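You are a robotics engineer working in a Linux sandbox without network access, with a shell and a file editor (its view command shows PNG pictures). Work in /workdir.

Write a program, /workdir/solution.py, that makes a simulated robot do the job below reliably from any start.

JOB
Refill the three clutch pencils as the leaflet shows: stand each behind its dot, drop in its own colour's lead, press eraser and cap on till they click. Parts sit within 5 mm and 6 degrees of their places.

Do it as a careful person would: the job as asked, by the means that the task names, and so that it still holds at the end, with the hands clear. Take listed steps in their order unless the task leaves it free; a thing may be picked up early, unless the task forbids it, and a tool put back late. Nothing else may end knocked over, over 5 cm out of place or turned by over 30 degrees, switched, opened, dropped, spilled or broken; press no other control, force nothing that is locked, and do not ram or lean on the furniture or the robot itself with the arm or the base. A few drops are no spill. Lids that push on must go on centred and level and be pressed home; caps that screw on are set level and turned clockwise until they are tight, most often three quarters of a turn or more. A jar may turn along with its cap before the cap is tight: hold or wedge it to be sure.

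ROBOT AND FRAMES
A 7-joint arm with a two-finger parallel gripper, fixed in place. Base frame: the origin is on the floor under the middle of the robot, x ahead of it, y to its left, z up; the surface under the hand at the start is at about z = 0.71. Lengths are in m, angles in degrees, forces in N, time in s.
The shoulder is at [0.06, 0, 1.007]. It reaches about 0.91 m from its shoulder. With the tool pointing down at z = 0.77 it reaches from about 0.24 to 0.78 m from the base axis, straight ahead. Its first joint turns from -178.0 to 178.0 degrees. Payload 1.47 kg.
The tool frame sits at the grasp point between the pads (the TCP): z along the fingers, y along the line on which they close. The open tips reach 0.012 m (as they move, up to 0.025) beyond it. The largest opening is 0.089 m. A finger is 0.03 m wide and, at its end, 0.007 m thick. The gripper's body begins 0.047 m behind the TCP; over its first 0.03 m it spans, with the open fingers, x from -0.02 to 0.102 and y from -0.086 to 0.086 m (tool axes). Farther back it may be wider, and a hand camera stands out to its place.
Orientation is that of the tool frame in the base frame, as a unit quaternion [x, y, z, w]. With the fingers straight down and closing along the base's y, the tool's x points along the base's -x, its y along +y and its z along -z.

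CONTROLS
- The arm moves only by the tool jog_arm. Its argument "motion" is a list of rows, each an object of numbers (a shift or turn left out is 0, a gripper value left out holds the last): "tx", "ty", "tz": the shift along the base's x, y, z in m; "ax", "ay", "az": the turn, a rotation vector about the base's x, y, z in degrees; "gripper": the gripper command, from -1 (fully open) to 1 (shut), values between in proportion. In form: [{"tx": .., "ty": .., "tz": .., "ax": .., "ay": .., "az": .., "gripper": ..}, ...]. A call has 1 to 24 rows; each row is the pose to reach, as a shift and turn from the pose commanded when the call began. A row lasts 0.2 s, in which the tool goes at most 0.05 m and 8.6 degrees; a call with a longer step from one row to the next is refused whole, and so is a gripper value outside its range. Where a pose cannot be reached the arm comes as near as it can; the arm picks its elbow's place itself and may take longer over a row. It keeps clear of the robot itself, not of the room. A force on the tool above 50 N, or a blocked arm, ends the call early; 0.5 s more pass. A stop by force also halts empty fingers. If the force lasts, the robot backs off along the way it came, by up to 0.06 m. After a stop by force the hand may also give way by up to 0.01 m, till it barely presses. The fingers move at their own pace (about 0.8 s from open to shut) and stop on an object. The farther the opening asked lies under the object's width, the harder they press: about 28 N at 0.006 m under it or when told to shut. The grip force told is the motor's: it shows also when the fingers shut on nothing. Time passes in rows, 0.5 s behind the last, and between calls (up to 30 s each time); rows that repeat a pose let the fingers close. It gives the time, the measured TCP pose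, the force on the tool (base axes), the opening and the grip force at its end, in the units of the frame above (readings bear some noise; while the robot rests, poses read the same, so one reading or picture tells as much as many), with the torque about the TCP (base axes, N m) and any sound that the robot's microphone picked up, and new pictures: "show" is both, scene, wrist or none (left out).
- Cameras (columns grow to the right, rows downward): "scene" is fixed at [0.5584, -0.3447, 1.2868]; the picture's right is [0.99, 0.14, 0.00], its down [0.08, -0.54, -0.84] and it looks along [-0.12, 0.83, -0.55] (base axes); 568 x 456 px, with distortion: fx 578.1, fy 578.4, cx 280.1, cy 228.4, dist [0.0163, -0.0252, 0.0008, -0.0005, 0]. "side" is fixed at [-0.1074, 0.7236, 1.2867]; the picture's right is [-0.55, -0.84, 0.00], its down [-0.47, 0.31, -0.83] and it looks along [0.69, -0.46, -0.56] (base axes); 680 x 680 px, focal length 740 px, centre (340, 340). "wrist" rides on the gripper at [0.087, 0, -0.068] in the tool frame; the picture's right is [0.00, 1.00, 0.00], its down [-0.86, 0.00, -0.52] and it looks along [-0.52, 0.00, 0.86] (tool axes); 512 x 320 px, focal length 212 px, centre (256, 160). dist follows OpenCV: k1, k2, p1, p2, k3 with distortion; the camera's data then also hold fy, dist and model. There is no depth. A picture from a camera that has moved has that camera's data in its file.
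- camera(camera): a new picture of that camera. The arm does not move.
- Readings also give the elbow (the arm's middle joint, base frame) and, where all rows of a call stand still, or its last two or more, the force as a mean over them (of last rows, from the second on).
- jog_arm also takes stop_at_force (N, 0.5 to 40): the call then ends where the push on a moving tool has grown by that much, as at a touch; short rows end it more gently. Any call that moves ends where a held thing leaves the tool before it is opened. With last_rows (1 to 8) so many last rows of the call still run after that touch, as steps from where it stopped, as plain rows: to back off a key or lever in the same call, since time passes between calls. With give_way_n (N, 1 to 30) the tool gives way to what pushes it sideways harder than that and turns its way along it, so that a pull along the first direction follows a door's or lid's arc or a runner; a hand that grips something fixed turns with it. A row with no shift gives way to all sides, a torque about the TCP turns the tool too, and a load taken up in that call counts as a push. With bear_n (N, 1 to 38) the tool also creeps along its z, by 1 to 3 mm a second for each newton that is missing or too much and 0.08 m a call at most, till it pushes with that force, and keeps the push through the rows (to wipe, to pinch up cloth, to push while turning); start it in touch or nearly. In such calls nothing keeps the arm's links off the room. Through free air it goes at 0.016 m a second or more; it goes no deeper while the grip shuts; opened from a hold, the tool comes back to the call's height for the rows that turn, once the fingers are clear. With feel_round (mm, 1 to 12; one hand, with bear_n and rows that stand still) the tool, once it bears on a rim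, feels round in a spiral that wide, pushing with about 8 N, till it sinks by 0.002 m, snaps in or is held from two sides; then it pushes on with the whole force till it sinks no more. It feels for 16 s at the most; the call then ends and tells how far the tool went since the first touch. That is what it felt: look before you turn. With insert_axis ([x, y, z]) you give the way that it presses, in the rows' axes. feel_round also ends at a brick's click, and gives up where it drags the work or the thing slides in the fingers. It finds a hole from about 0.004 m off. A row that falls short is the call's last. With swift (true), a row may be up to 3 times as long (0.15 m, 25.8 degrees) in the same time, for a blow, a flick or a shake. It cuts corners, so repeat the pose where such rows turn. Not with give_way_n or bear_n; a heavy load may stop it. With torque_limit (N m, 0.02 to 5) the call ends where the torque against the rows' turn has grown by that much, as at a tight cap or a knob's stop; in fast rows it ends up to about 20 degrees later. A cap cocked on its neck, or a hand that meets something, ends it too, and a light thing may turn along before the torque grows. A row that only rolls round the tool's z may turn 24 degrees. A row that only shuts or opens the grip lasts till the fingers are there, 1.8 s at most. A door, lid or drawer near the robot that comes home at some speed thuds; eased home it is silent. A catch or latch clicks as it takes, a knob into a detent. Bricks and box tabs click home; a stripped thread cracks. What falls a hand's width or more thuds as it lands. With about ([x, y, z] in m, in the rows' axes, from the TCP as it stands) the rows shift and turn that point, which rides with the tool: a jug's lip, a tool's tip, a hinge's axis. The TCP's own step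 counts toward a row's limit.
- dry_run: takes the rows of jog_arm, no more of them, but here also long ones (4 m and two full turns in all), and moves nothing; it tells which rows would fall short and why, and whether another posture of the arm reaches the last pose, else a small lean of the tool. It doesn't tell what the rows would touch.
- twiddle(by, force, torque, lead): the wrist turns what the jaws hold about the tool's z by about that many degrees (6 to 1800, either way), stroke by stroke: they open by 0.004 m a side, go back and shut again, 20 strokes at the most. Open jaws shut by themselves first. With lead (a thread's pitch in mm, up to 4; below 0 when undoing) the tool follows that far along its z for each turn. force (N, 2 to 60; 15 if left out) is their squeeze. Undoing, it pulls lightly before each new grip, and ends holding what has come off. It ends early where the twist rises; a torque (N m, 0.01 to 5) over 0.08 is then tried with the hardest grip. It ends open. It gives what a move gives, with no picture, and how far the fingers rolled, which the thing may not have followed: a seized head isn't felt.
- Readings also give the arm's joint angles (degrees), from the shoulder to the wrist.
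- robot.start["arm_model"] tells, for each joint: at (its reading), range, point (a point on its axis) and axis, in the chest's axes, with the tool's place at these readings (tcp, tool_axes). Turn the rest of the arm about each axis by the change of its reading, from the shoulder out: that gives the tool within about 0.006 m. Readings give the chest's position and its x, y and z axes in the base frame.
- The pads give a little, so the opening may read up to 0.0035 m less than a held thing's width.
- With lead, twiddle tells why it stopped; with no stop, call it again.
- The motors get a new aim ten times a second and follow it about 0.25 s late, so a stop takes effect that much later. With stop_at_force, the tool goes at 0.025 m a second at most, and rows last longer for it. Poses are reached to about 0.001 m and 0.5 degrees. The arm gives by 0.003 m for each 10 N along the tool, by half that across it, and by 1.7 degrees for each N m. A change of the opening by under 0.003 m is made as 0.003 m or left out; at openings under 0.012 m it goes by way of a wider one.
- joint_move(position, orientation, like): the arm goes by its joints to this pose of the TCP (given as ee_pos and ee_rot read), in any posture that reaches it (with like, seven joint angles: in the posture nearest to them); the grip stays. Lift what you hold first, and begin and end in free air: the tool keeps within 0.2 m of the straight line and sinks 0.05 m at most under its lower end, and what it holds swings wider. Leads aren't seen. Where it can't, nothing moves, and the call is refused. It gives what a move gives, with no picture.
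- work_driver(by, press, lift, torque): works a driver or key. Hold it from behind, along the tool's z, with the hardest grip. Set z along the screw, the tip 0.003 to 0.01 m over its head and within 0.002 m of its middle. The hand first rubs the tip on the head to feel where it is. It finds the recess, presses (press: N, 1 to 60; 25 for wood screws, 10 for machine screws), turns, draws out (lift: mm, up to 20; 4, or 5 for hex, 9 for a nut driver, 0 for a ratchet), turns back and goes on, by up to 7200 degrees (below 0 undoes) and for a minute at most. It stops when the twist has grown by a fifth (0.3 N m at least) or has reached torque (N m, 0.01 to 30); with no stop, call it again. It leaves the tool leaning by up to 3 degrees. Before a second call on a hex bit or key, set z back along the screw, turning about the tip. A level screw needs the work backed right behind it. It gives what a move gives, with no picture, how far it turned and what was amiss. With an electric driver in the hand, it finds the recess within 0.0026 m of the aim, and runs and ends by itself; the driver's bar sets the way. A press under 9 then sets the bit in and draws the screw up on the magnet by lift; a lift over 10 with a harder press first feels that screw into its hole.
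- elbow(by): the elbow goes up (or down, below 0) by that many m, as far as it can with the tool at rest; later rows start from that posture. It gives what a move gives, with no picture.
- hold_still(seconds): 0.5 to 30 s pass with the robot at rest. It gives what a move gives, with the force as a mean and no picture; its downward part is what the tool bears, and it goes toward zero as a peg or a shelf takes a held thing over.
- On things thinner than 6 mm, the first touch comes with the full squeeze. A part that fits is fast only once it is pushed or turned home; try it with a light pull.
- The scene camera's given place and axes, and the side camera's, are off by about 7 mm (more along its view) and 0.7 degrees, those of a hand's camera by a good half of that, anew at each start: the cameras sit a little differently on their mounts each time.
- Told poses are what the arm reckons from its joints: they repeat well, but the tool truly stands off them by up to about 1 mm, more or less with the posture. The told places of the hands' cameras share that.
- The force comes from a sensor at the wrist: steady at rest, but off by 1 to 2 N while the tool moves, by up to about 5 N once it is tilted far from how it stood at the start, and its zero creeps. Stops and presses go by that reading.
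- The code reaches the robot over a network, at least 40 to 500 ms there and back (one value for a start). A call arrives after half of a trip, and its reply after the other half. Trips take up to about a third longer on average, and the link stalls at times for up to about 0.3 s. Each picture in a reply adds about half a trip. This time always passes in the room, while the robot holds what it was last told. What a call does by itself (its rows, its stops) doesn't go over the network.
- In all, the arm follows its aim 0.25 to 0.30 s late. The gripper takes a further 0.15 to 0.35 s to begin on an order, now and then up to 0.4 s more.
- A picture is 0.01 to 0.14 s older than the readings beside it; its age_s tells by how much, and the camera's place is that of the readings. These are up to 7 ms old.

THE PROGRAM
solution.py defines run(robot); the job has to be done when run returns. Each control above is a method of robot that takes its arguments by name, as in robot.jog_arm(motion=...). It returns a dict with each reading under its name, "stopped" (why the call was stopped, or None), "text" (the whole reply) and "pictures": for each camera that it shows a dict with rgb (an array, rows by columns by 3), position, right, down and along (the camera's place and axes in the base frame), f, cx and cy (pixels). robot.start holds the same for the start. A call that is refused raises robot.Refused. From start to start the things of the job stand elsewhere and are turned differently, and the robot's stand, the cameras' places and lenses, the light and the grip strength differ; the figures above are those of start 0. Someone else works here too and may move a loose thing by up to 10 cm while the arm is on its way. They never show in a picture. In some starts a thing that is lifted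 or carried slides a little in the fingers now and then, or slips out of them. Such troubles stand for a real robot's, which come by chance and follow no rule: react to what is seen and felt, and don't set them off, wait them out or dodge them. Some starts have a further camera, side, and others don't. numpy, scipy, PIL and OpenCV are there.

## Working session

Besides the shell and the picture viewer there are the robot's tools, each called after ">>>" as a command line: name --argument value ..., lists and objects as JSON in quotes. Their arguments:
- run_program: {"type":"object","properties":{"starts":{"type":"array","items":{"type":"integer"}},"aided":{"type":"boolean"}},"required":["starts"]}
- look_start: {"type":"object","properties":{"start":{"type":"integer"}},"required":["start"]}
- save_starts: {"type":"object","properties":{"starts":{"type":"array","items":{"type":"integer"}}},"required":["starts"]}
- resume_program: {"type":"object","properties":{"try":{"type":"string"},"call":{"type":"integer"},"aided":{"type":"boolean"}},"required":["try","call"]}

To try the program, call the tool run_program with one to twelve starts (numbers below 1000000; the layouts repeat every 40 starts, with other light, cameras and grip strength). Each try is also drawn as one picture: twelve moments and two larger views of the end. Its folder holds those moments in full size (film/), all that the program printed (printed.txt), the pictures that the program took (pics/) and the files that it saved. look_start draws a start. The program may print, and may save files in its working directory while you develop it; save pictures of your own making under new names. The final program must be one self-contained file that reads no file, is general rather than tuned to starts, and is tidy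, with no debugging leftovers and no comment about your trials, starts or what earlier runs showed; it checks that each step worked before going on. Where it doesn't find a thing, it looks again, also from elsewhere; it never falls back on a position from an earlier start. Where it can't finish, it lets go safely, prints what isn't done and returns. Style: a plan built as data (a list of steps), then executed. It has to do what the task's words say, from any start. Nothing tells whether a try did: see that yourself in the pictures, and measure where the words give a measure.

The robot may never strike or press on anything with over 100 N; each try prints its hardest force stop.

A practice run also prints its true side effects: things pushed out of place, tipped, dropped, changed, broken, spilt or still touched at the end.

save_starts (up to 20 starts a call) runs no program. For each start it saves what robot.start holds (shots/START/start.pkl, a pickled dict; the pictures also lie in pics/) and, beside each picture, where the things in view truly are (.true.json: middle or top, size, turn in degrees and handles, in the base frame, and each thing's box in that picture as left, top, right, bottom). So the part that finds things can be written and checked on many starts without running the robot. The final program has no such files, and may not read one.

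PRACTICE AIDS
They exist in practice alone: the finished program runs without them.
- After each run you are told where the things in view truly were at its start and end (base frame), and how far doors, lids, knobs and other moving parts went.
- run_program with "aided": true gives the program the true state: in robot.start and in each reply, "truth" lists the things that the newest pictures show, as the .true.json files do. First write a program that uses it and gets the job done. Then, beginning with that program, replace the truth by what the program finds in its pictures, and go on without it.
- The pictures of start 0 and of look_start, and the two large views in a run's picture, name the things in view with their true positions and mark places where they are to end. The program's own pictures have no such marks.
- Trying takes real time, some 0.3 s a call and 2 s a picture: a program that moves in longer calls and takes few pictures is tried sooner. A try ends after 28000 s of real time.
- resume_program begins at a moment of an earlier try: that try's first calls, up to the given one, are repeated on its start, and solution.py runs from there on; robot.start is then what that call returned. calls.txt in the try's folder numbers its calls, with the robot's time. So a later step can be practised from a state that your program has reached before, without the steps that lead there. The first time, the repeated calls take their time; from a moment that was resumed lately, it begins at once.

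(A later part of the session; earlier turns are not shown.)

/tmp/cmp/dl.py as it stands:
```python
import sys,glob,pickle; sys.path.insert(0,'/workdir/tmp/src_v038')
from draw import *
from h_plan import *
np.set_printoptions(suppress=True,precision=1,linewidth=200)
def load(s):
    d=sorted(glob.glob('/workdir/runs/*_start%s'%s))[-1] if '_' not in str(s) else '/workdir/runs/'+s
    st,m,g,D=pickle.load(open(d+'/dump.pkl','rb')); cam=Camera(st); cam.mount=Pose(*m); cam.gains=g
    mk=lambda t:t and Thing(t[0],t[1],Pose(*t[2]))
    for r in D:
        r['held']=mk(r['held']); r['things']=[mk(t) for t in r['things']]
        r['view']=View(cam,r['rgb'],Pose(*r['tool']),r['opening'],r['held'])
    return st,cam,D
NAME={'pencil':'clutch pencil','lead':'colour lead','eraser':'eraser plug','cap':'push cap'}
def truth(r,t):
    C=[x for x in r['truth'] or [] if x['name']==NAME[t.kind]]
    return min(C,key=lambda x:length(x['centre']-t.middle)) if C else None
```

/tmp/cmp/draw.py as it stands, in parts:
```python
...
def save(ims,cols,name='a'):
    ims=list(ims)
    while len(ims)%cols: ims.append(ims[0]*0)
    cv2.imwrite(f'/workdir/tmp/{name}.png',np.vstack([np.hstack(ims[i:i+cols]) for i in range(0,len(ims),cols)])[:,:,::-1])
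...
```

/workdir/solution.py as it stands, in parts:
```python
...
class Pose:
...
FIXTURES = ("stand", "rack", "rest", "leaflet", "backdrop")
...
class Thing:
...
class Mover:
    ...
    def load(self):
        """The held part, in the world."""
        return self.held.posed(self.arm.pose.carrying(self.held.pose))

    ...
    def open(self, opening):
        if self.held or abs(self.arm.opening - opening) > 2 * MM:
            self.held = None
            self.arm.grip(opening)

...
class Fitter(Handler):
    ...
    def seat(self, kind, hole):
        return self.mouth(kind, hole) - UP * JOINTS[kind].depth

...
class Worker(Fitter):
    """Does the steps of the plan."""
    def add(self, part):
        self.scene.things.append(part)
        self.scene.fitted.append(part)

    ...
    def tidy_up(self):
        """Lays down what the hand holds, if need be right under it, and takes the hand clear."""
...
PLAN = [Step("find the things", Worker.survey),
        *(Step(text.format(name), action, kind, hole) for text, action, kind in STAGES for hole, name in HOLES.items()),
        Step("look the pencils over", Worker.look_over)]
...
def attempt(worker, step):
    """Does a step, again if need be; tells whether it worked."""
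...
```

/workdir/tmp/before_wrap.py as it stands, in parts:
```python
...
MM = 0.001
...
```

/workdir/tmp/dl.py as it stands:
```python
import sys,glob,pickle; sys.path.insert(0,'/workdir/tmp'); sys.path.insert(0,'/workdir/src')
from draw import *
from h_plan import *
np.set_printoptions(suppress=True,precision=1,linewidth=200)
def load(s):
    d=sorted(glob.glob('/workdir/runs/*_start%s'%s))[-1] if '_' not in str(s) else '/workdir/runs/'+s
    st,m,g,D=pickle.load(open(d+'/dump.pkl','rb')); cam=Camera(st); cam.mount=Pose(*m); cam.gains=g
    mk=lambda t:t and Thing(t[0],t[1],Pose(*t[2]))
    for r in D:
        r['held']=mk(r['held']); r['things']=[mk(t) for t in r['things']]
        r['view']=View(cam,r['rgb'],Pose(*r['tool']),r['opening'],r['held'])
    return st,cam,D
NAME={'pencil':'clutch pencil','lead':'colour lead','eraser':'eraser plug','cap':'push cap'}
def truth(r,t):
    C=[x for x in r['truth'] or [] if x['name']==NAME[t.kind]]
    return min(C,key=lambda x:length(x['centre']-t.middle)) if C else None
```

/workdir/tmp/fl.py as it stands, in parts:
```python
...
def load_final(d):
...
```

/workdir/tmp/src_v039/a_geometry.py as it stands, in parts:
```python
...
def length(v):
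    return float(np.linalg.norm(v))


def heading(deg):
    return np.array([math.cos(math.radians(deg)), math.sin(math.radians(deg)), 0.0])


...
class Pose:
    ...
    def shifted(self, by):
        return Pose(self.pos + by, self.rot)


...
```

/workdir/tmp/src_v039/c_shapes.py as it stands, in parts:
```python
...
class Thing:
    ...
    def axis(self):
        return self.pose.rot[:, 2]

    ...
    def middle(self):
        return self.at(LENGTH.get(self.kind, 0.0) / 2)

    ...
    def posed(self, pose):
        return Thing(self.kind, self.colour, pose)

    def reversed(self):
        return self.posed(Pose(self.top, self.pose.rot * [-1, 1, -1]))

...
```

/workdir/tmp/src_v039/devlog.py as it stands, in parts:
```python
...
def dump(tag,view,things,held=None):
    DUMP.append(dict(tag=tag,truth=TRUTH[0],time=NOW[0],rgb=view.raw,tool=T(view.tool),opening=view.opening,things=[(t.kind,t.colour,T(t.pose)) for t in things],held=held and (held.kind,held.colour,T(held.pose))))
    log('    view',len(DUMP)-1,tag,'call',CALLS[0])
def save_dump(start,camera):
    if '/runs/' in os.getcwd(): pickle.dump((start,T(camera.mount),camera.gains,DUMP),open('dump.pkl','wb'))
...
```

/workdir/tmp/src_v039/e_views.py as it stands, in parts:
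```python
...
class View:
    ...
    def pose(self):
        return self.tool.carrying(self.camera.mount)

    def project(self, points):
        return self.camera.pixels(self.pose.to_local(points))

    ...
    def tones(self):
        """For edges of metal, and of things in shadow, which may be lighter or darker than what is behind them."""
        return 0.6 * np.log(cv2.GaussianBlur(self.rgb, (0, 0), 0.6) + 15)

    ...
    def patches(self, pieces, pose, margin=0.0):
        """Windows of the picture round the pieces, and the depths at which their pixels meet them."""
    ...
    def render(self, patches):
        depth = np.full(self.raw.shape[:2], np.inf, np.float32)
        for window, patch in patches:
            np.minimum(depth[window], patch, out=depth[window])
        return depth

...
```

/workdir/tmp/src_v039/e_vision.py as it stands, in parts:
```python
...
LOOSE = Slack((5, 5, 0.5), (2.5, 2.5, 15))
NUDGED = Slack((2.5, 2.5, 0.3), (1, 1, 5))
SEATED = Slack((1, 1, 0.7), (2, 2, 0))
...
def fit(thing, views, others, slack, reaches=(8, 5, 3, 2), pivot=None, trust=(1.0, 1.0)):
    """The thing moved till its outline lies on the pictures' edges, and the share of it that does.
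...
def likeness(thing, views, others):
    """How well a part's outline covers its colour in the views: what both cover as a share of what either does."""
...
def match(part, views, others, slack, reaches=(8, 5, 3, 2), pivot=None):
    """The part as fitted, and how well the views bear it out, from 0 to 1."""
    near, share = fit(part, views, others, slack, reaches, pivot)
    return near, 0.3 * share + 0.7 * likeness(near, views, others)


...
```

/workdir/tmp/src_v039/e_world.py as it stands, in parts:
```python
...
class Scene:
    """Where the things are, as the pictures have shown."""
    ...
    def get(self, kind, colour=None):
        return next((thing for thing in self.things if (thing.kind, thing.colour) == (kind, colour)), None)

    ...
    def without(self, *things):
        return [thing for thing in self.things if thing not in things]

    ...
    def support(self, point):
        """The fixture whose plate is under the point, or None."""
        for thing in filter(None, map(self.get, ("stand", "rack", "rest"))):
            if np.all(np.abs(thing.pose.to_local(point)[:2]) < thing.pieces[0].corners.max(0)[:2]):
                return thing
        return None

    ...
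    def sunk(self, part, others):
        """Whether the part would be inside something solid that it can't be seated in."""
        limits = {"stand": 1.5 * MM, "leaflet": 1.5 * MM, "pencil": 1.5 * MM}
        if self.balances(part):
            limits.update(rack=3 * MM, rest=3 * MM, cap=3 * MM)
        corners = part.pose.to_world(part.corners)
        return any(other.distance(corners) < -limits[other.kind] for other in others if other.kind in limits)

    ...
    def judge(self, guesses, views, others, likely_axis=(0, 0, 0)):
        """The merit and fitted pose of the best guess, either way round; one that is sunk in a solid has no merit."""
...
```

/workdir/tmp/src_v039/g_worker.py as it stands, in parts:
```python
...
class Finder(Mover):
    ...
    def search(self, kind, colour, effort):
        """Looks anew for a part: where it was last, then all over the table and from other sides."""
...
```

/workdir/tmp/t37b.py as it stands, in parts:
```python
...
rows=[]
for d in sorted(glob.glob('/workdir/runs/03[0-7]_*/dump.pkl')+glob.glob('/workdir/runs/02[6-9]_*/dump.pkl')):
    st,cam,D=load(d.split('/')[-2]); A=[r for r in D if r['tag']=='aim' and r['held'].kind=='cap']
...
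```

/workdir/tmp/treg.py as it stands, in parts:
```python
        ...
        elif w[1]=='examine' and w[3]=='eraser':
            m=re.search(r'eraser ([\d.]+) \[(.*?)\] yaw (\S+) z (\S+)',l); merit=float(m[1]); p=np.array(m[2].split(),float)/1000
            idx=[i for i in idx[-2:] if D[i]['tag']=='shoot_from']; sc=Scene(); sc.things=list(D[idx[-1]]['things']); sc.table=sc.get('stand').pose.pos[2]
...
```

```bash
cd /workdir && cat src/d_arm.py src/devlog.py build.py; grep -n "start" src/b_kinematics.py src/e_views.py src/f_planner.py | head -30; sed -n 425,446p runs/038_start204/calls.txt | cut -c1-160; cat runs/038_start204/printed.txt
```

```text
from c_shapes import *


# --------------------------------------------------------------------------- the arm

class Trouble(Exception):
    """Something didn't go as planned."""


def tool_pose(reply):
    return Pose(np.array(reply["ee_pos"]), Rotation.from_quat(reply["ee_rot"]).as_matrix())


class Arm:
    """The robot's controls, and its newest readings."""

    ROWS = 24

    def __init__(self, robot):
        self.robot, self.clicks = robot, 0
        self.note(robot.start)

    def note(self, reply):
        self.pose, self.joints = tool_pose(reply), np.array(reply["joint angles"])
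        self.opening = reply["opening"]
        self.clicks += any(sound in str(reply.get("heard")) for sound in ("snap", "click"))
        log_reply(reply)  # dev
        if "left the tool" in str(reply.get("stopped")):
            self.note(self.robot.hold_still(seconds=1.0))
        return reply

    def jog(self, rows, **options):
        try:
            return self.note(self.robot.jog_arm(motion=rows, **options))
        except self.robot.Refused as refusal:
            raise Trouble(f"the robot refused a move: {refusal}") from refusal

    def follow(self, poses, stop_at_force=None):
        """Goes through the poses, one to a row; tells whether something stopped the tool."""
        options = {} if stop_at_force is None else {"stop_at_force": stop_at_force}
        for first in range(0, len(poses), self.ROWS):
            steps = [np.r_[pose.pos - self.pose.pos, turn_vector(pose.rot @ self.pose.rot.T)].tolist()
                     for pose in poses[first:first + self.ROWS]]
            rows = [dict(zip(("tx", "ty", "tz", "ax", "ay", "az"), step)) for step in steps]
            if self.jog(rows, **options)["stopped"]:
                return True
        return False

    def move(self, pose, step=0.03, stop_at_force=None):
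        """Goes straight to the pose in rows of that length; tells whether something stopped the tool."""
        shift, spin = pose.pos - self.pose.pos, turn_vector(pose.rot @ self.pose.rot.T)
        count = max(math.ceil(length(shift) / step), math.ceil(length(spin) / 7.0), 1)
        return self.follow([Pose(self.pose.pos + share * shift, turn_by(share * spin) @ self.pose.rot)
                            for share in np.arange(1, count + 1) / count], stop_at_force)

    def swing(self, pose, posture):
        """A move by the joints; tells whether the robot took it on."""
        try:
            self.note(self.robot.joint_move(position=pose.pos.tolist(), like=posture.tolist(),
                                            orientation=Rotation.from_matrix(pose.rot).as_quat().tolist()))
        except self.robot.Refused:
            log("refused", sys.exc_info()[1], self.joints, posture)  # dev
            return False
        return True

    def grip(self, opening):
        self.jog([{"gripper": float(np.clip(1 - 2 * opening / WIDE_OPEN, -1, 1))}])

    def picture(self):
        return self.jog([{"tz": 0.0}], show="wrist")["pictures"]["wrist"]["rgb"]
import sys,time,pickle,os
import numpy as np
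np.set_printoptions(suppress=True,precision=1,linewidth=200)
_F=[None]; NOW=[0.0]; DUMP=[]; CALLS=[-1]; TRUTH=[None]
def log(*a):
    if _F[0] is None: _F[0]=open('log.txt' if '/runs/' in os.getcwd() else '/dev/null','w')
    print('%6.1f'%NOW[0],*['%.2f'%x if isinstance(x,(float,np.floating)) else x for x in a],file=_F[0],flush=True)
    if os.environ.get('V'): print(*a)
def log_reply(r):
    NOW[0]=r['time']; CALLS[0]+=1; TRUTH[0]=r.get('truth')
    odd={k:v for k,v in r.items() if v is not None and k not in ('time','ee_pos','ee_rot','force','moment','opening','gripper_force','joint angles','elbow','chest position','chest axes','text','pictures','arm_model','truth','mean force','stops so far',"joints allow a turn about the tool's z of")}
    st=odd.pop('stopped',None)
    if st and 'by as much as was asked' not in st: odd['stopped']=st[:70]
    log('      !' if odd else '      .',CALLS[0],odd or '','STOP' if st else '','F',np.array(r['force']),'p',np.array(r['ee_pos'])*1000,'op %.1f'%(r['opening']*1000))
def dump(tag,view,things,held=None):
    DUMP.append(dict(tag=tag,truth=TRUTH[0],time=NOW[0],rgb=view.raw,tool=T(view.tool),opening=view.opening,things=[(t.kind,t.colour,T(t.pose)) for t in things],held=held and (held.kind,held.colour,T(held.pose))))
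    log('    view',len(DUMP)-1,tag,'call',CALLS[0])
def save_dump(start,camera):
    if '/runs/' in os.getcwd(): pickle.dump((start,T(camera.mount),camera.gains,DUMP),open('dump.pkl','wb'))
def T(p): return (p.pos,p.rot)

DROP={('pencil','pink'):(0,0.06,-0.06),('pencil','green'):(1,0.03,0.02),('lead','blue'):(0,-0.05,0.03),('lead','green'):(1,0.03,0.03),('cap','pink'):(1,0,0),('eraser',None):(1,0,0)}
def dev_drop(w,when):
    if TRUTH[0] is not None and w.held and DROP.get((w.held.kind,w.held.colour),[9])[0]==when:
        _,x,y=DROP.pop((w.held.kind,w.held.colour)); log('DEVDROP',w.held)
        if x: w.arm.move(w.arm.pose.shifted(np.array([x,y,0])))
        w.arm.grip(0.03); w.arm.grip(0.0); w.check_hold()
import re,sys,glob
dev='dev' in sys.argv
out=[open('/workdir/src/0_doc.txt').read()]
if dev: out.append("import sys; sys.path.insert(0,'/workdir/src')\n")
for f in sorted(glob.glob('/workdir/src/[a-z]_*.py'),key=lambda f:(f.split('/')[-1][0],['e_views.py','e_vision.py','e_world.py'].index(f.split('/')[-1]) if '/e_' in f else 0)):
    for l in open(f):
        if re.match(r'from [a-z]_\w+ import \*',l) or (not dev and l.rstrip().endswith('# dev')): continue
        out.append(l)
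s=re.sub(r'\n{4,}','\n\n\n',''.join(out))
compile(s,'solution.py','exec')
open('/workdir/solution.py','w').write(s); print(len(s.splitlines()),'lines')
src/b_kinematics.py:22:    def __init__(self, start):
src/b_kinematics.py:23:        model = start["arm_model"]
src/b_kinematics.py:26:        points = np.array(model["point"] + [model["tcp"]]) + start["chest position"]
src/e_views.py:25:    def __init__(self, start):
src/e_views.py:26:        picture = start["pictures"]["wrist"]
src/e_views.py:28:        self.mount = self.told_mount = tool_pose(start).seeing(told)
src/f_planner.py:102:    def __init__(self, start, camera, scene):
src/f_planner.py:103:        self.kinematics, self.camera, self.scene, self.shunned = Kinematics(start), camera, scene, []
src/f_planner.py:159:    def route(self, start, goal, cloud):
src/f_planner.py:162:        ways = [[goal]] + [[(start + goal) / 2 + by * back, goal] for by in (10, 25)]
src/f_planner.py:163:        for way in ways + [[start + by * back, goal + by * back, goal] for by in (12, 25, 40)]:
src/f_planner.py:164:            legs = zip([start] + way, way)
425 942.3 s jog_arm
426 944.9 s joint_move
427 945.7 s jog_arm
428 951.6 s joint_move
429 952.4 s jog_arm
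430 954.0 s joint_move
431 954.8 s jog_arm
432 956.4 s joint_move
433 957.2 s jog_arm
434 959.8 s joint_move
435 960.7 s jog_arm
436 963.8 s joint_move
437 964.6 s jog_arm
438 966.4 s joint_move
439 967.2 s jog_arm
440 969.6 s joint_move
441 970.5 s jog_arm
442 973.8 s joint_move
443 974.6 s jog_arm
444 976.0 s joint_move
445 976.8 s jog_arm
446 979.7 s joint_move
press an eraser into the right pencil: the eraser slipped out of the fingers
press an eraser into the right pencil: no further eraser is to be seen where the fingers can take it
Not done: press an eraser into the right pencil; press the cap onto the right pencil
```

```bash
cd /workdir && cat > tmp/h204.py <<'EOF'
from fl import *
w,P=load_final('038_start204'); sc=w.scene; cam=w.camera
T=lambda p:(p.pos,p.rot)
things=[(t.kind,t.colour,T(t.pose)) for t in sc.things if t.kind in FIXTURES or t.kind=='cap']
pickle.dump(dict(things=things,dots=sc.dots,table=sc.table,margins=sc.margins,mount=T(cam.mount),gains=cam.gains,start=pickle.load(open('/workdir/shots/4/start.pkl','rb'))),open('/workdir/tmp/h204.pkl','wb'))
EOF
cd tmp && python3 h204.py && cd .. && python3 build.py dev && cat >> solution.py <<'EOF'


def run(robot):
    S = pickle.load(open('/workdir/tmp/h204.pkl', 'rb'))
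    if 'arm_model' not in robot.start:
        print('no arm model'); robot.start['arm_model'] = S['start']['arm_model']
    w = Worker(robot); sc = w.scene
    w.camera.mount, w.camera.gains = Pose(*S['mount']), S['gains']
    sc.things = [Thing(k, c, Pose(*p)) for k, c, p in S['things']]
    sc.dots, sc.table, sc.margins = S['dots'], S['table'], S['margins']
    for hole in (1, 0, 2):
        w.pencils[hole] = Thing('pencil', sc.dots[hole], Pose(w.seat('pencil', hole), np.eye(3))); w.add(w.pencils[hole])
        if hole < 2: w.add(Thing('eraser', None, Pose(w.seat('eraser', hole), np.eye(3))))
    w.last_seen['eraser', None] = np.array([.55, .2, .73])
    try:
        for step in PLAN[9:]:
            print(step.text, attempt(w, step))
        w.tidy_up()
    finally:
        save_dump(robot.start, w.camera)
EOF
ls runs | tail -3
```

```text
2043 lines
038_start184
038_start204
039_start204
```

>>> resume_program --try "038_start204" --call 441

```text
start 204: the program ran to its end; ended at 1506 s after 244 calls; force stops 0; side effects: none; picture: runs/040_start204/film.png
truly, at the start (base frame, m): pencil stand middle [0.376, 0.282, 0.738], turned 167.0 degrees; clutch pencil middle [0.165, 0.478, 0.738], turned 161.0 degrees; colour lead middle [0.619, 0.159, 0.769], turned -45.0 degrees; clutch pencil middle [0.18, 0.523, 0.738], turned 161.0 degrees; colour lead middle [0.555, 0.223, 0.769], turned -45.0 degrees; clutch pencil middle [0.149, 0.433, 0.738], turned 161.0 degrees; colour lead middle [0.587, 0.191, 0.769], turned -45.0 degrees; eraser plug middle [0.681, 0.161, 0.714], turned -37.0 degrees; push cap middle [0.548, 0.088, 0.735], turned -45.0 degrees; eraser plug middle [0.552, 0.156, 0.723], turned -45.0 degrees; push cap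 middle [0.516, 0.12, 0.735], turned -45.0 degrees; eraser plug middle [0.613, 0.214, 0.714], turned -140.0 degrees; push cap middle [0.47, 0.147, 0.728], turned 152.0 degrees; pencil rest middle [0.162, 0.479, 0.723], turned -19.0 degrees; eraser middle [0.226, 0.622, 0.716], turned -30.0 degrees; remote volume down button middle [0.147, 0.764, 0.729], slid to -0.0 (shut 0.0, open 0.002)
truly, at the end (base frame, m): pencil stand middle [0.376, 0.281, 0.738], turned 167.0 degrees; clutch pencil middle [0.424, 0.264, 0.785], turned -1.0 degrees; colour lead middle [0.423, 0.265, 0.781], turned -44.0 degrees; clutch pencil middle [0.375, 0.277, 0.785], turned 32.0 degrees; colour lead middle [0.374, 0.276, 0.781], turned -29.0 degrees; clutch pencil middle [0.326, 0.287, 0.785], turned 65.0 degrees; colour lead middle [0.327, 0.287, 0.781], turned 37.0 degrees; eraser plug middle [0.558, 0.2, 0.729], turned -153.0 degrees; push cap middle [0.423, 0.264, 0.848], turned -19.0 degrees; eraser plug middle [0.374, 0.276, 0.85], turned 151.0 degrees; push cap middle [0.374, 0.276, 0.848], turned -13.0 degrees; eraser plug middle [0.423, 0.264, 0.85], turned 12.0 degrees; push cap middle [0.326, 0.287, 0.848], turned 105.0 degrees; refill rack middle [0.553, 0.156, 0.735], turned -45.0 degrees; pencil leaflet middle [0.558, 0.482, 0.843], turned -38.0 degrees; pencil rest middle [0.162, 0.479, 0.723], turned -19.0 degrees
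truly, parts that move: remote volume down button slides from 0 (shut) to 2 (open) mm: -0 at the start, -0 to -0 on the way, -0 at the end; top grey drawer slides from 0 (shut) to 400 (open) mm: 0 at the start, 0 to 0 on the way, 0 at the end; remote volume up button slides from 0 (shut) to 2 (open) mm: -0 at the start, -0 to -0 on the way, -0 at the end
press an eraser into the right pencil: no further eraser is to be seen where the fingers can take it
press an eraser into the right pencil False
press the cap onto the middle pencil True
press the cap onto the left pencil True
press the cap onto the right pencil True
look the pencils over True
```

```bash
cd /workdir && cp tmp/final_v039.py solution.py && grep -v "      \. " runs/040_start204/log.txt | cut -c1-220 | head -70
```

```text
 970.5 STEP press an eraser into the right pencil cpu 1
 975.5     view 0 shoot_from call 2
 982.7     view 1 shoot_from call 4
 982.7   in place? the green pencil 0.65 [-3.1 -0.8 -0.7]
 982.7   search eraser None 0
 989.5     view 2 shoot_from call 6
 992.2     view 3 shoot_from call 8
 998.6     view 4 shoot_from call 10
 998.6   loose eraser None 0.41 [556. 202. 728.] z-1 0.52 [510. 118. 724.] z0
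1010.5     view 5 shoot_from call 13
1024.0     view 6 shoot_from call 18
1024.0   examine the eraser 0.39 [510.5 117.6 724. ] yaw -28 z 0.00 rw 0.00
1038.0     view 7 shoot_from call 23
1050.5     view 8 shoot_from call 28
1050.5   examine the eraser 0.26 [556.2 202.  728. ] yaw -98 z -1.00 rw 0.00
1050.5   search eraser None 1
1056.5     view 9 shoot_from call 32
1059.0     view 10 shoot_from call 34
1062.0     view 11 shoot_from call 36
1067.0     view 12 shoot_from call 38
1074.1     view 13 shoot_from call 40
1077.5     view 14 shoot_from call 42
1083.2     view 15 shoot_from call 44
1090.4     view 16 shoot_from call 46
1093.4     view 17 shoot_from call 48
1099.3     view 18 shoot_from call 50
1106.6     view 19 shoot_from call 52
1110.0     view 20 shoot_from call 54
1115.5     view 21 shoot_from call 56
1122.8     view 22 shoot_from call 58
1126.2     view 23 shoot_from call 60
1126.2   loose eraser None 0.33 [1003.  330.  713.] z-0 0.32 [204. 641. 713.] z0 0.33 [989. 344. 713.] z-0 0.32 [250. 619. 713.] z-0 0.33 [1012.  228.  713.] z-0
1126.2   search eraser None 2
1133.8     view 24 shoot_from call 62
1136.2     view 25 shoot_from call 64
1139.3     view 26 shoot_from call 67
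1142.7     view 27 shoot_from call 69
1146.7     view 28 shoot_from call 71
1149.2     view 29 shoot_from call 73
1152.5     view 30 shoot_from call 75
1156.6     view 31 shoot_from call 77
1159.1     view 32 shoot_from call 79
1162.4     view 33 shoot_from call 81
1166.6     view 34 shoot_from call 83
1168.8     view 35 shoot_from call 85
1172.5     view 36 shoot_from call 87
1176.6     view 37 shoot_from call 89
1178.8     view 38 shoot_from call 91
1182.5     view 39 shoot_from call 93
1182.5   loose eraser None 0.39 [1032.  251.  713.] z-0 0.36 [1036.  254.  713.] z0 0.35 [201. 633. 713.] z-0 0.48 [556. 199. 728.] z-1 0.31 [997. 213. 713.] z-0
1195.7     view 40 shoot_from call 96
1208.4     view 41 shoot_from call 101
1208.4   examine the eraser 0.26 [556.3 198.6 727.9] yaw 167 z -1.00 rw 0.00
1208.4 TROUBLE no further eraser is to be seen where the fingers can take it
1211.4 STEP press the cap onto the middle pencil cpu 19
1216.7     view 42 shoot_from call 105
1223.0     view 43 shoot_from call 107
1223.0   in place? the blue pencil 0.76 [-2.9  0.9 -0.1]
1232.7     view 44 shoot_from call 110
1244.2     view 45 shoot_from call 115
1244.2   examine the blue cap 0.54 [514.1 119.  734.5] yaw 83 z 1.00 rw 0.50
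1244.2   grasp the blue cap ('fitting', 'lean 16', 28, array([  22.,    4.,  -15.,  120.,   19.,   59., -108.]))
1260.6     view 46 last_look call 121
1260.6   last look 0.50 [ 2.9  2.3 -0. ] -0.00
1267.6   gripped the blue cap 13.90 [ 0.5 -0.5 -0. ]
1267.6   low way 4 4 44.04
1270.3   setting [  40.   -4.   -7.  130.   18.   59. -112.] side 135
1270.3   hover 0 12.00
1278.5     view 47 aim call 133
1281.8     view 48 aim call 135
```

```bash
cd /workdir/tmp && cat > t40.py <<'EOF'
from dl import *
from PIL import Image
st,cam,D=load('040_start204')
P=np.array([.5575,.2003,.729])
rows=[]
for group in ((7,8,40,41),(2,3,4,13),(5,6,14,15)):
    row=[]
    for i in group:
        v=D[i]['view']; p=v.project(P[None])[0]
        im=cv2.getRectSubPix(v.raw,(60,60),tuple(map(float,p)))
        row.append(cv2.resize(im,(330,330),interpolation=cv2.INTER_CUBIC))
    rows.append(np.hstack(row))
Image.fromarray(np.vstack(rows)).save('a.png')
EOF
python3 t40.py; cat ../src/e_views.py
```

```text
from d_arm import *


# --------------------------------------------------------------------------- pictures

# Each paint's hue and its spread in degrees, and the saturations at which it begins to count and counts fully.
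HUES = {"pink": (340, 20, 0.12, 0.30), "blue": (218, 20, 0.10, 0.28), "green": (118, 42, 0.14, 0.32),
        "teal": (180, 24, 0.10, 0.25), "wood": (30, 16, 0.25, 0.45)}


def ramp(value, low, high):
    return np.clip((value - low) / (high - low), 0.0, 1.0)


def sample(image, pixels):
    """The image's values between its pixels."""
    flat = np.asarray(pixels, np.float32).reshape(-1, 2)
    values = cv2.remap(image, flat[:, None, 0], flat[:, None, 1], cv2.INTER_LINEAR, borderMode=cv2.BORDER_REPLICATE)
    return values.reshape(pixels.shape[:-1] + image.shape[2:])


class Camera:
    """The hand's camera: its lens, its pose in the tool frame and its colour cast."""

    def __init__(self, start):
        picture = start["pictures"]["wrist"]
        told = Pose(np.array(picture["position"]), np.column_stack([picture[k] for k in ("right", "down", "along")]))
        self.mount = self.told_mount = tool_pose(start).seeing(told)
        self.focal, self.centre = picture["f"], np.array([picture["cx"], picture["cy"]]) - 0.5
        self.size = picture["rgb"].shape[1::-1]
        pixels = np.stack(np.meshgrid(*map(np.arange, self.size)), -1)
        self.rays = np.dstack([(pixels - self.centre) / self.focal, np.ones(pixels.shape[:2])])
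        self.gains = np.array([0.96, 0.985, 1.06])

    def pixels(self, local):
        return local[..., :2] / np.maximum(local[..., 2:], 1e-3) * self.focal + self.centre


class View:
    """A picture, with the pose and the opening that the hand had, and the part that it held (in the tool frame)."""

    def __init__(self, camera, raw, tool, opening, held=None):
        self.camera, self.raw, self.tool, self.opening = camera, raw, tool, opening
        self.load = [held.posed(tool.carrying(held.pose))] if held else []
        self.rgb = (raw * camera.gains).astype(np.float32)
        self.maps, self.layers = {}, {}

    def from_tool(self):
        """The same picture, for fitting things in the tool frame."""
        return View(self.camera, self.raw, Pose(np.zeros(3), np.eye(3)), self.opening)

    @property
    def pose(self):
        return self.tool.carrying(self.camera.mount)

    def project(self, points):
        return self.camera.pixels(self.pose.to_local(points))

    @cached_property
    def hsv(self):
        hue, saturation, value = cv2.split(cv2.cvtColor(cv2.GaussianBlur(self.rgb, (0, 0), 0.6), cv2.COLOR_RGB2HSV))
        return hue, saturation * value / (value + 6), value

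    @cached_property
    def tones(self):
        """For edges of metal, and of things in shadow, which may be lighter or darker than what is behind them."""
        return 0.6 * np.log(cv2.GaussianBlur(self.rgb, (0, 0), 0.6) + 15)

    def shade(self, name):
        """How much each pixel looks like the named colour, from 0 to 1."""
        if name not in self.maps:
            hue, saturation, value = self.hsv
            if name in HUES:
                middle, spread, low, high = HUES[name]
                shade = ramp(np.abs(wrap(hue - middle)), 1.4 * spread, 0.7 * spread) * ramp(saturation, low, high)
            elif name == "paint":
                shade = np.max([self.shade(colour) for colour in COLOURS], 0)
            elif name == "other":
                shade = 1 - self.shade("wood")
            elif name == "brown":
                table = hue[(self.shade("wood") > 0.9) & (saturation > 0.58)]
                shade = self.shade("wood") * ramp((np.median(table) if table.size else 35) - hue, 2, 10)
            elif name == "dark":
                shade = ramp(value / cv2.blur(value, (41, 41)), 0.85, 0.45) * ramp(saturation, 0.55, 0.35)
            else:
                shade = ramp(self.rgb[..., 2] / np.maximum(value, 0.5 * cv2.blur(value, (41, 41)) + 5), 0.5, 1.0)
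                shade = shade * ramp(saturation, 0.5, 0.3)
            self.maps[name] = shade.astype(np.float32)
        return self.maps[name]

    def patches(self, pieces, pose, margin=0.0):
        """Windows of the picture round the pieces, and the depths at which their pixels meet them."""
        eye = pose.seeing(self.pose)
        for piece in pieces:
            corners = eye.to_local(piece.corners)
            pixels = self.camera.pixels(corners)
            pad = 2 + 2 * margin * self.camera.focal / max(corners[:, 2].min(), 0.02)
            low, high = np.clip([pixels.min(0) - pad, pixels.max(0) + pad], 0, self.camera.size).astype(int)
            window = np.s_[low[1]:high[1], low[0]:high[0]]
            if corners[:, 2].max() > 0 and np.all(high > low):
                yield window, piece.entry(eye.pos, self.camera.rays[window] @ eye.rot.T, margin).astype(np.float32)

    def render(self, patches):
        depth = np.full(self.raw.shape[:2], np.inf, np.float32)
        for window, patch in patches:
            np.minimum(depth[window], patch, out=depth[window])
        return depth

    def depth(self, things):
        """The depth at which each pixel meets the hand, its load or one of the things."""
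        shapes = [("hand", hand_pieces(round(self.opening, 3))[:8], self.tool, 0.0)]
        shapes += [(thing, thing.pieces, thing.pose, 0.0 if thing.kind in FIXTURES else 1.5 * MM)
                   for thing in things + self.load]
        for key, pieces, pose, margin in shapes:
            known = self.layers.get(key)
            if known is None or known[0] is not pose or known[1] is not self.camera.mount:
                self.layers[key] = pose, self.camera.mount, list(self.patches(pieces, pose, margin))
        return self.render(patch for key, *_ in shapes for patch in self.layers[key][2])

    def sees(self, points, depth):
        """Which points lie in the picture with nothing in front of them."""
        local = self.pose.to_local(points)
        pixels = np.rint(self.camera.pixels(local)).astype(int)
        inside = np.all((pixels >= 3) & (pixels < np.array(self.camera.size) - 3), -1) & (local[..., 2] > 0.03)
        pixels[~inside] = 0
        return inside & (local[..., 2] < depth[pixels[..., 1], pixels[..., 0]] + 2 * MM)
```

View /workdir/tmp/a.png

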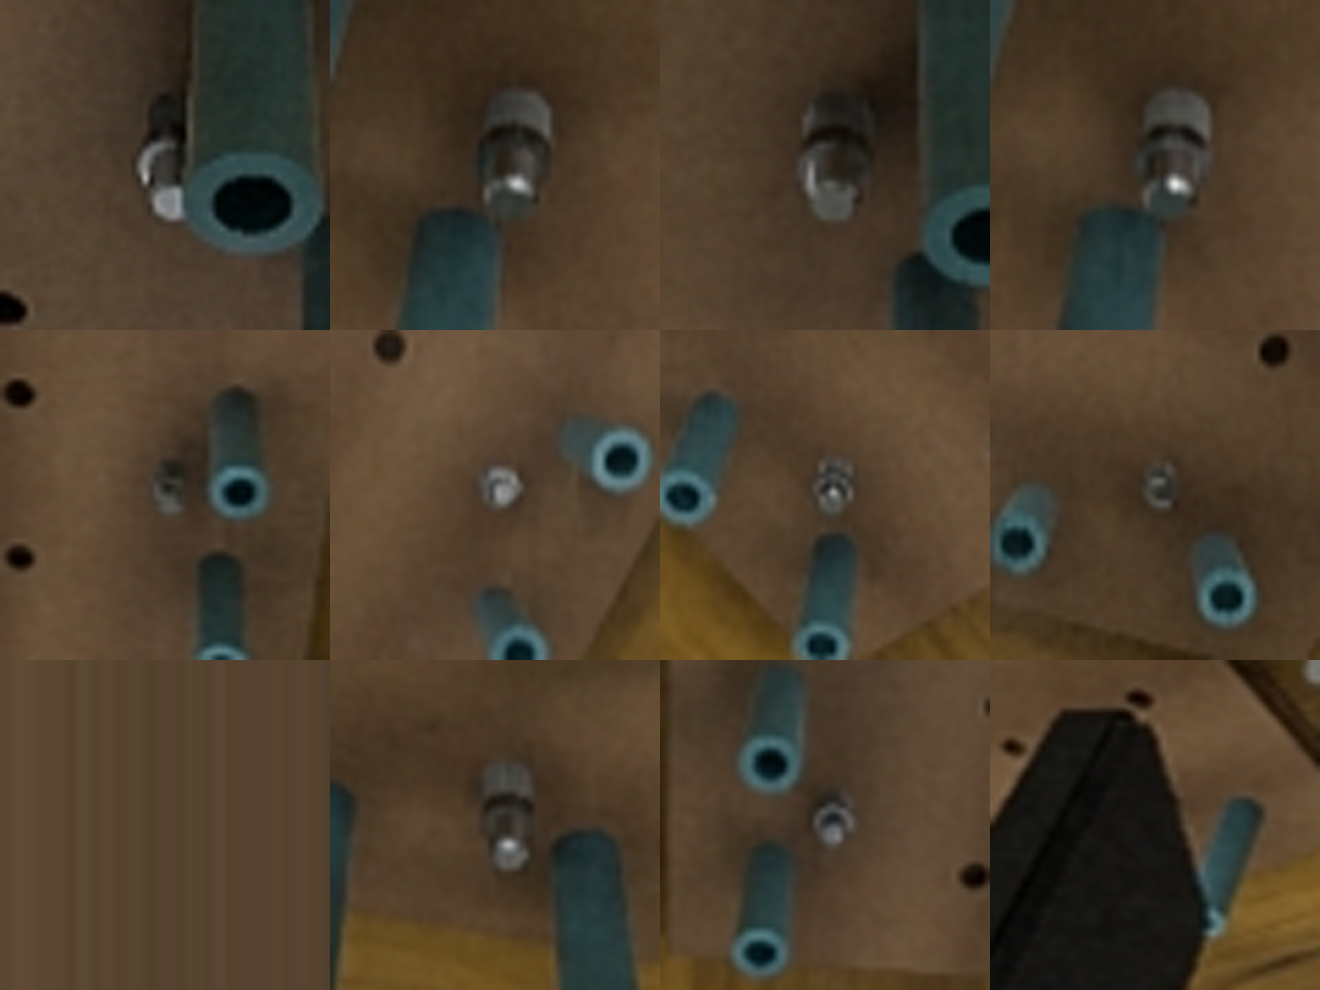

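```bash
cd /workdir/tmp && cat > t40b.py <<'EOF'
from dl import *
st,cam,D=load('040_start204')
for idx in ((7,8),(40,41),(5,6)):
    sc=Scene(); sc.things=list(D[idx[-1]]['things']); sc.table=sc.get('stand').pose.pos[2]
    views=[D[i]['view'] for i in idx]
    e=min((t for t in sc.things if t.kind=='eraser'),key=lambda t:length(t.middle-np.array([.5575,.2,.729])))
    o=sc.without(e)
    print(idx,e.middle*1000,e.axis, 'rack',sc.get('rack').pose.pos*1000)
    for way in (e,e.reversed()):
        near,share=fit(way,views,o,LOOSE)
        bare,bs=fit(Thing('eraser','any',near.pose),views,o,SEATED,(3,2))
        bare2,bs2=fit(Thing('eraser','any',way.pose),views,o,NUDGED,(5,3,2))
        print('  axis',way.axis[2].round(1),'share %.2f like %.2f bare %.2f bare2 %.2f'%(share,likeness(near,views,o),bs,bs2),near.middle*1000,bare2.middle*1000,
          [round(likeness(near,[v],o),2) for v in views],[round(fit(bare,[v],o,SEATED,(2,))[1],2) for v in views])
    rng=np.random.default_rng(0); r=[]
    for k in range(30):
        d=heading(rng.uniform(0,360))*rng.uniform(.012,.04); t=e.posed(e.pose.shifted(d))
        near,m=match(t,views,o,LOOSE)
        if sc.sunk(near,o) or length(near.middle-e.middle)<.008: continue
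        r.append((m,fit(Thing('eraser','any',near.pose),views,o,SEATED,(3,2))[1]))
    print('  false',np.round(np.max(r,0),2).tolist(),len(r))
EOF
python3 t40b.py
```

```text
(7, 8) [556.2 202.  728. ] [-0. -0. -1.] rack [551.9 156.6 709.5]
  axis -1.0 share 0.41 like 0.21 bare 0.24 bare2 0.18 [555.9 199.3 727.8] [555.1 204.5 728. ] [0.11, 0.35] [0.18, 0.34]
  axis 1.0 share 0.33 like 0.22 bare 0.15 bare2 0.19 [556.8 198.1 727.9] [557.5 203.1 728.1] [0.14, 0.31] [0.23, 0.18]
  false [0.24, 0.23] 24
(40, 41) [556.3 198.6 727.9] [-0.  0. -1.] rack [550.3 154.9 709.4]
  axis -1.0 share 0.23 like 0.28 bare 0.17 bare2 0.15 [556.4 200.4 727.8] [555.7 198.8 728. ] [0.24, 0.31] [0.11, 0.31]
  axis 1.0 share 0.32 like 0.28 bare 0.17 bare2 0.16 [557.1 200.  727.5] [556.5 197.4 728. ] [0.27, 0.28] [0.14, 0.21]
  false [0.3, 0.25] 24
(5, 6) [556.2 202.  728. ] [-0. -0. -1.] rack [551.9 156.6 709.5]
  axis -1.0 share 0.66 like 0.37 bare 0.33 bare2 0.33 [555.6 200.9 727.9] [555.5 200.8 727.9] [0.0, 0.37] [0.0, 0.33]
  axis 1.0 share 0.45 like 0.33 bare 0.21 bare2 0.23 [554.9 199.1 727.9] [555.8 199.1 727.9] [0.0, 0.33] [0.0, 0.23]
  false [0.26, 0.17] 23
```

```bash
cd /workdir/tmp && cat > so.py <<'EOF'
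from dl import *
def standing_out(part, views, others):
    shares=[]
    for view in views:
        depth = view.render(view.patches(part.pieces, part.pose))
        shown = depth < view.depth(others) + MM
        ring = cv2.dilate(shown.astype(np.uint8), np.ones((13, 13))) > cv2.dilate(shown.astype(np.uint8), np.ones((4, 4)))
        if shown.sum()>20:
            off = np.abs(view.tones - np.median(view.tones[ring], 0)).max(-1)
            shares += list(off[shown] > 0.03 + 2 * np.median(off[ring]))
    return np.mean(shares) if shares else 0
EOF
cat > t40c.py <<'EOF'
from so import *
st,cam,D=load('040_start204')
for idx in ((7,8),(40,41),(5,6),(7,),(8,),(40,),(41,)):
    sc=Scene(); sc.things=list(D[idx[-1]]['things']); sc.table=sc.get('stand').pose.pos[2]
    views=[D[i]['view'] for i in idx]
    e=min((t for t in sc.things if t.kind=='eraser'),key=lambda t:length(t.middle-np.array([.5575,.2,.729])))
    o=sc.without(e)
    for way in (e,e.reversed()):
        near,m=match(way,views,o,LOOSE)
        print(idx,'  axis',way.axis[2].round(1),'merit %.2f out %.2f'%(m,standing_out(near,views,o)),near.middle*1000)
    rng=np.random.default_rng(0); r=[]
    for k in range(40):
        d=heading(rng.uniform(0,360))*rng.uniform(.012,.06); t=e.posed(e.pose.shifted(d))
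        near,m=match(t,views,o,LOOSE)
        if sc.sunk(near,o) or length(near.middle-e.middle)<.008 or not sc.support(near.middle): continue
        r.append((round(m,2),round(standing_out(near,views,o),2)))
    print('     false by out',sorted(r,key=lambda x:-x[1])[:4],'by merit',sorted(r)[-3:],len(r))
EOF
python3 t40c.py | sed 's/np.float64//g'
```

```text
(7, 8)   axis -1.0 merit 0.27 out 0.54 [555.9 199.3 727.8]
(7, 8)   axis 1.0 merit 0.25 out 0.41 [556.8 198.1 727.9]
     false by out [(0.01, (0.33)), (0.01, (0.19)), (0.09, (0.17)), (0.08, (0.17))] by merit [(0.13, (0.0)), (0.17, (0.0)), (0.21, (0.02))] 31
(40, 41)   axis -1.0 merit 0.27 out 0.66 [556.4 200.4 727.8]
(40, 41)   axis 1.0 merit 0.29 out 0.51 [557.1 200.  727.5]
     false by out [(0.12, (0.21)), (0.15, (0.18)), (0.14, (0.17)), (0.07, (0.14))] by merit [(0.14, (0.17)), (0.15, (0.18)), (0.17, (0.0))] 29
(5, 6)   axis -1.0 merit 0.46 out 0.86 [555.6 200.9 727.9]
(5, 6)   axis 1.0 merit 0.36 out 0.73 [554.9 199.1 727.9]
     false by out [(0.23, (0.6)), (0.19, (0.58)), (0.26, (0.54)), (0.12, (0.2))] by merit [(0.23, (0.6)), (0.26, (0.54)), (0.27, (0.11))] 26
(7,)   axis -1.0 merit 0.22 out 0.72 [558.3 201.2 728. ]
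(7,)   axis 1.0 merit 0.21 out 0.52 [558.8 202.8 728. ]
     false by out [(0.18, (0.39)), (0.19, (0.36)), (0.08, (0.17)), (0.02, (0.11))] by merit [(0.18, (0.39)), (0.19, (0.36)), (0.2, (0.07))] 32
(8,)   axis -1.0 merit 0.44 out 0.60 [555.9 199.3 727.9]
(8,)   axis 1.0 merit 0.36 out 0.52 [556.7 197.4 727.9]
     false by out [(0.22, (0.52)), (0.0, (0.38)), (0.11, (0.18)), (0.11, (0.18))] by merit [(0.26, (0.13)), (0.27, (0.0)), (0.29, (0.0))] 31
(40,)   axis -1.0 merit 0.35 out 0.92 [558.2 201.1 727.9]
(40,)   axis 1.0 merit 0.30 out 0.79 [557.1 201.2 727.9]
     false by out [(0.1, (0.22)), (0.04, (0.19)), (0.04, (0.15)), (0.01, (0.04))] by merit [(0.04, (0.19)), (0.06, 0), (0.1, (0.22))] 28
(41,)   axis -1.0 merit 0.43 out 0.69 [555.8 199.1 728. ]
(41,)   axis 1.0 merit 0.37 out 0.61 [556.5 196.9 727.9]
     false by out [(0.0, (0.26)), (0.11, (0.19)), (0.11, (0.18)), (0.11, (0.18))] by merit [(0.23, (0.18)), (0.24, (0.14)), (0.25, (0.15))] 31
```

```bash
cd /workdir/tmp && cat > treg3.py <<'EOF'
from so import *
import re,os
from PIL import Image
crops=[]; k=0; sure=[]
for d in sorted(glob.glob('/workdir/runs/0[234]*'))[::-1]:
    if not os.path.exists(d+'/dump.pkl') or os.path.basename(d)<'026': continue
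    st,cam,D=load(os.path.basename(d)); idx=[]
    for l in open(d+'/log.txt'):
        w=l.split()
        if w[1]=='view': idx.append(int(w[2]))
        elif w[1]=='examine' and w[3]=='eraser':
            m=re.search(r'eraser ([\d.]+) \[(.*?)\] yaw (\S+) z (\S+)',l); p=np.array(m[2].split(),float)/1000
            idx=[i for i in idx[-2:] if D[i]['tag']=='shoot_from']; sc=Scene(); sc.things=list(D[idx[-1]]['things']); sc.table=sc.get('stand').pose.pos[2]
            e=min((t for t in sc.things if t.kind=='eraser'),key=lambda t:length(t.middle-p)); views=[D[i]['view'] for i in idx]; o=sc.without(e)
            if float(m[1])<.5:
                places=sc.places('eraser',None,views,o,e.middle,.038,MM,2)
                merit,near=sc.judge([e]+[g for pl in places for g in pl],views,o)
                if merit>.15 and merit<.5:
                    bare=fit(Thing('eraser','any',near.pose),views,o,SEATED,(3,2))[1]
                    print(k,os.path.basename(d),w[0],'merit %.2f bare %.2f out %.2f'%(merit,bare,standing_out(near,views,o)),near.middle*1000,'z %.0f'%near.axis[2],sc.support(near.middle),flush=True)
                    ims=[cv2.resize(cv2.getRectSubPix(v.raw,(50,50),tuple(map(float,v.project(near.middle[None])[0]))),(120,120),interpolation=cv2.INTER_CUBIC) for v in (views*2)[:2]]
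                    im=np.ascontiguousarray(np.hstack(ims)); cv2.putText(im,str(k),(2,14),0,.5,(255,255,0),1); crops.append(im); k+=1
            idx=[]
        elif w[1] not in '.!': idx=[]
while len(crops)%5: crops.append(crops[0]*0)
Image.fromarray(np.vstack([np.hstack(crops[i:i+5]) for i in range(0,len(crops),5)])).save('a.png')
EOF
time python3 treg3.py
```

```text
0 040_start204 1024.0 merit 0.39 bare 0.14 out 0.43 [513.7 116.2 724.1] z -0 the rack
1 040_start204 1050.5 merit 0.26 bare 0.16 out 0.00 [582.8 190.8 724. ] z 0 the rack
2 040_start204 1208.4 merit 0.26 bare 0.25 out 0.19 [583.1 211.  723.9] z -0 the rack
3 037_start169 841.3 merit 0.26 bare 0.14 out 0.20 [689.8 295.5 725. ] z -0 the rack
4 034_start150 1176.8 merit 0.33 bare 0.45 out 1.00 [1040.9  327.5  714.3] z 0 None
5 031_start193 641.0 merit 0.18 bare 0.10 out 0.01 [156.4 202.9 714.7] z 0 None
6 031_start193 760.6 merit 0.19 bare 0.13 out 0.33 [533.5  73.6 714.8] z 0 None
7 031_start193 978.5 merit 0.22 bare 0.06 out 0.31 [689.6 296.6 725.7] z 0 the rack
8 031_start193 1005.4 merit 0.22 bare 0.19 out 0.59 [687.4 300.8 725.5] z -0 the rack
9 029_start136 440.9 merit 0.47 bare 0.39 out 0.79 [602.  128.5 714. ] z -0 None
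10 029_start136 613.3 merit 0.23 bare 0.26 out 0.04 [376.1 607.5 714.2] z 0 None
11 029_start136 818.4 merit 0.28 bare 0.33 out 0.85 [351.1 640.8 717.3] z 1 None
12 029_start135 873.0 merit 0.23 bare 0.29 out 0.02 [367.2 703.1 713.7] z 0 None
13 029_start135 930.3 merit 0.23 bare 0.23 out 0.01 [366.9 704.3 714.1] z -0 None
14 029_start135 957.0 merit 0.27 bare 0.31 out 0.38 [342.6 697.5 714.7] z -0 None
15 029_start135 988.9 merit 0.22 bare 0.06 out 0.00 [235.7 426.1 713.8] z 0 None
16 029_start132 634.4 merit 0.22 bare 0.27 out 0.03 [152.2 683.4 714.9] z -0 None
17 029_start131 815.8 merit 0.28 bare 0.39 out 0.98 [947.3  84.  713. ] z 0 None
18 029_start131 869.0 merit 0.25 bare 0.26 out 0.12 [1046.4  189.7  713. ] z -0 None
19 029_start131 898.0 merit 0.26 bare 0.39 out 0.45 [946.   79.9 716.8] z -1 None
20 029_start125 446.1 merit 0.28 bare 0.28 out 0.59 [314.4 748.  718.4] z -1 None
21 029_start125 755.2 merit 0.18 bare 0.28 out 0.02 [931.4 431.9 717.9] z -1 None
22 029_start125 876.4 merit 0.28 bare 0.32 out 0.08 [1047.4  188.   714. ] z 0 None
23 029_start125 920.0 merit 0.32 bare 0.43 out 0.99 [1017.9  216.7  713.9] z 0 None
24 029_start125 1250.4 merit 0.22 bare 0.21 out 0.01 [331.  738.1 714.2] z 0 None
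25 029_start125 1521.6 merit 0.29 bare 0.31 out 0.78 [313.8 748.3 717.9] z -1 None
26 029_start124 460.6 merit 0.23 bare 0.29 out 0.02 [224.1 613.6 714.2] z 0 None
27 029_start123 920.8 merit 0.26 bare 0.36 out 0.05 [129.9 939.3 713.7] z -0 None
28 029_start123 1028.6 merit 0.23 bare 0.14 out 0.12 [186.8 711.  713.7] z -0 None
29 029_start123 1054.9 merit 0.25 bare 0.21 out 0.00 [316.1 711.8 713.8] z 0 None
30 029_start123 1450.8 merit 0.24 bare 0.29 out 0.05 [330.7 597.  713.8] z 0 None
31 029_start122 819.0 merit 0.21 bare 0.23 out 0.01 [333.7 737.5 714.1] z -0 None
32 029_start122 865.1 merit 0.28 bare 0.27 out 0.70 [305.7 739.8 715.4] z -0 None
33 029_start122 890.5 merit 0.27 bare 0.30 out 0.34 [316.1 746.6 714.5] z 0 None
34 028_start153 656.7 merit 0.44 bare 0.29 out 0.55 [700.6 341.4 714.2] z 0 None
35 028_start121 475.9 merit 0.20 bare 0.28 out 0.00 [185.4 649.5 714.9] z -0 None
36 027_start114 640.6 merit 0.26 bare 0.09 out 0.58 [694.6 290.  724.8] z 0 the rack
37 027_start113 848.9 merit 0.31 bare 0.32 out 0.38 [731.9 298.4 714.5] z -0 None
38 027_start113 906.4 merit 0.35 bare 0.46 out 0.58 [732.  301.  717.6] z -1 None
39 027_start113 1025.3 merit 0.36 bare 0.49 out 0.58 [731.8 301.  717.6] z -1 None
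40 027_start113 1128.9 merit 0.33 bare 0.45 out 0.62 [732.  301.2 717.5] z -1 None
41 026_start103 812.2 merit 0.18 bare 0.08 out 0.38 [650.  122.6 724.7] z -0 the rack
real	0m26.058s
user	0m22.549s
sys	0m2.675s
```

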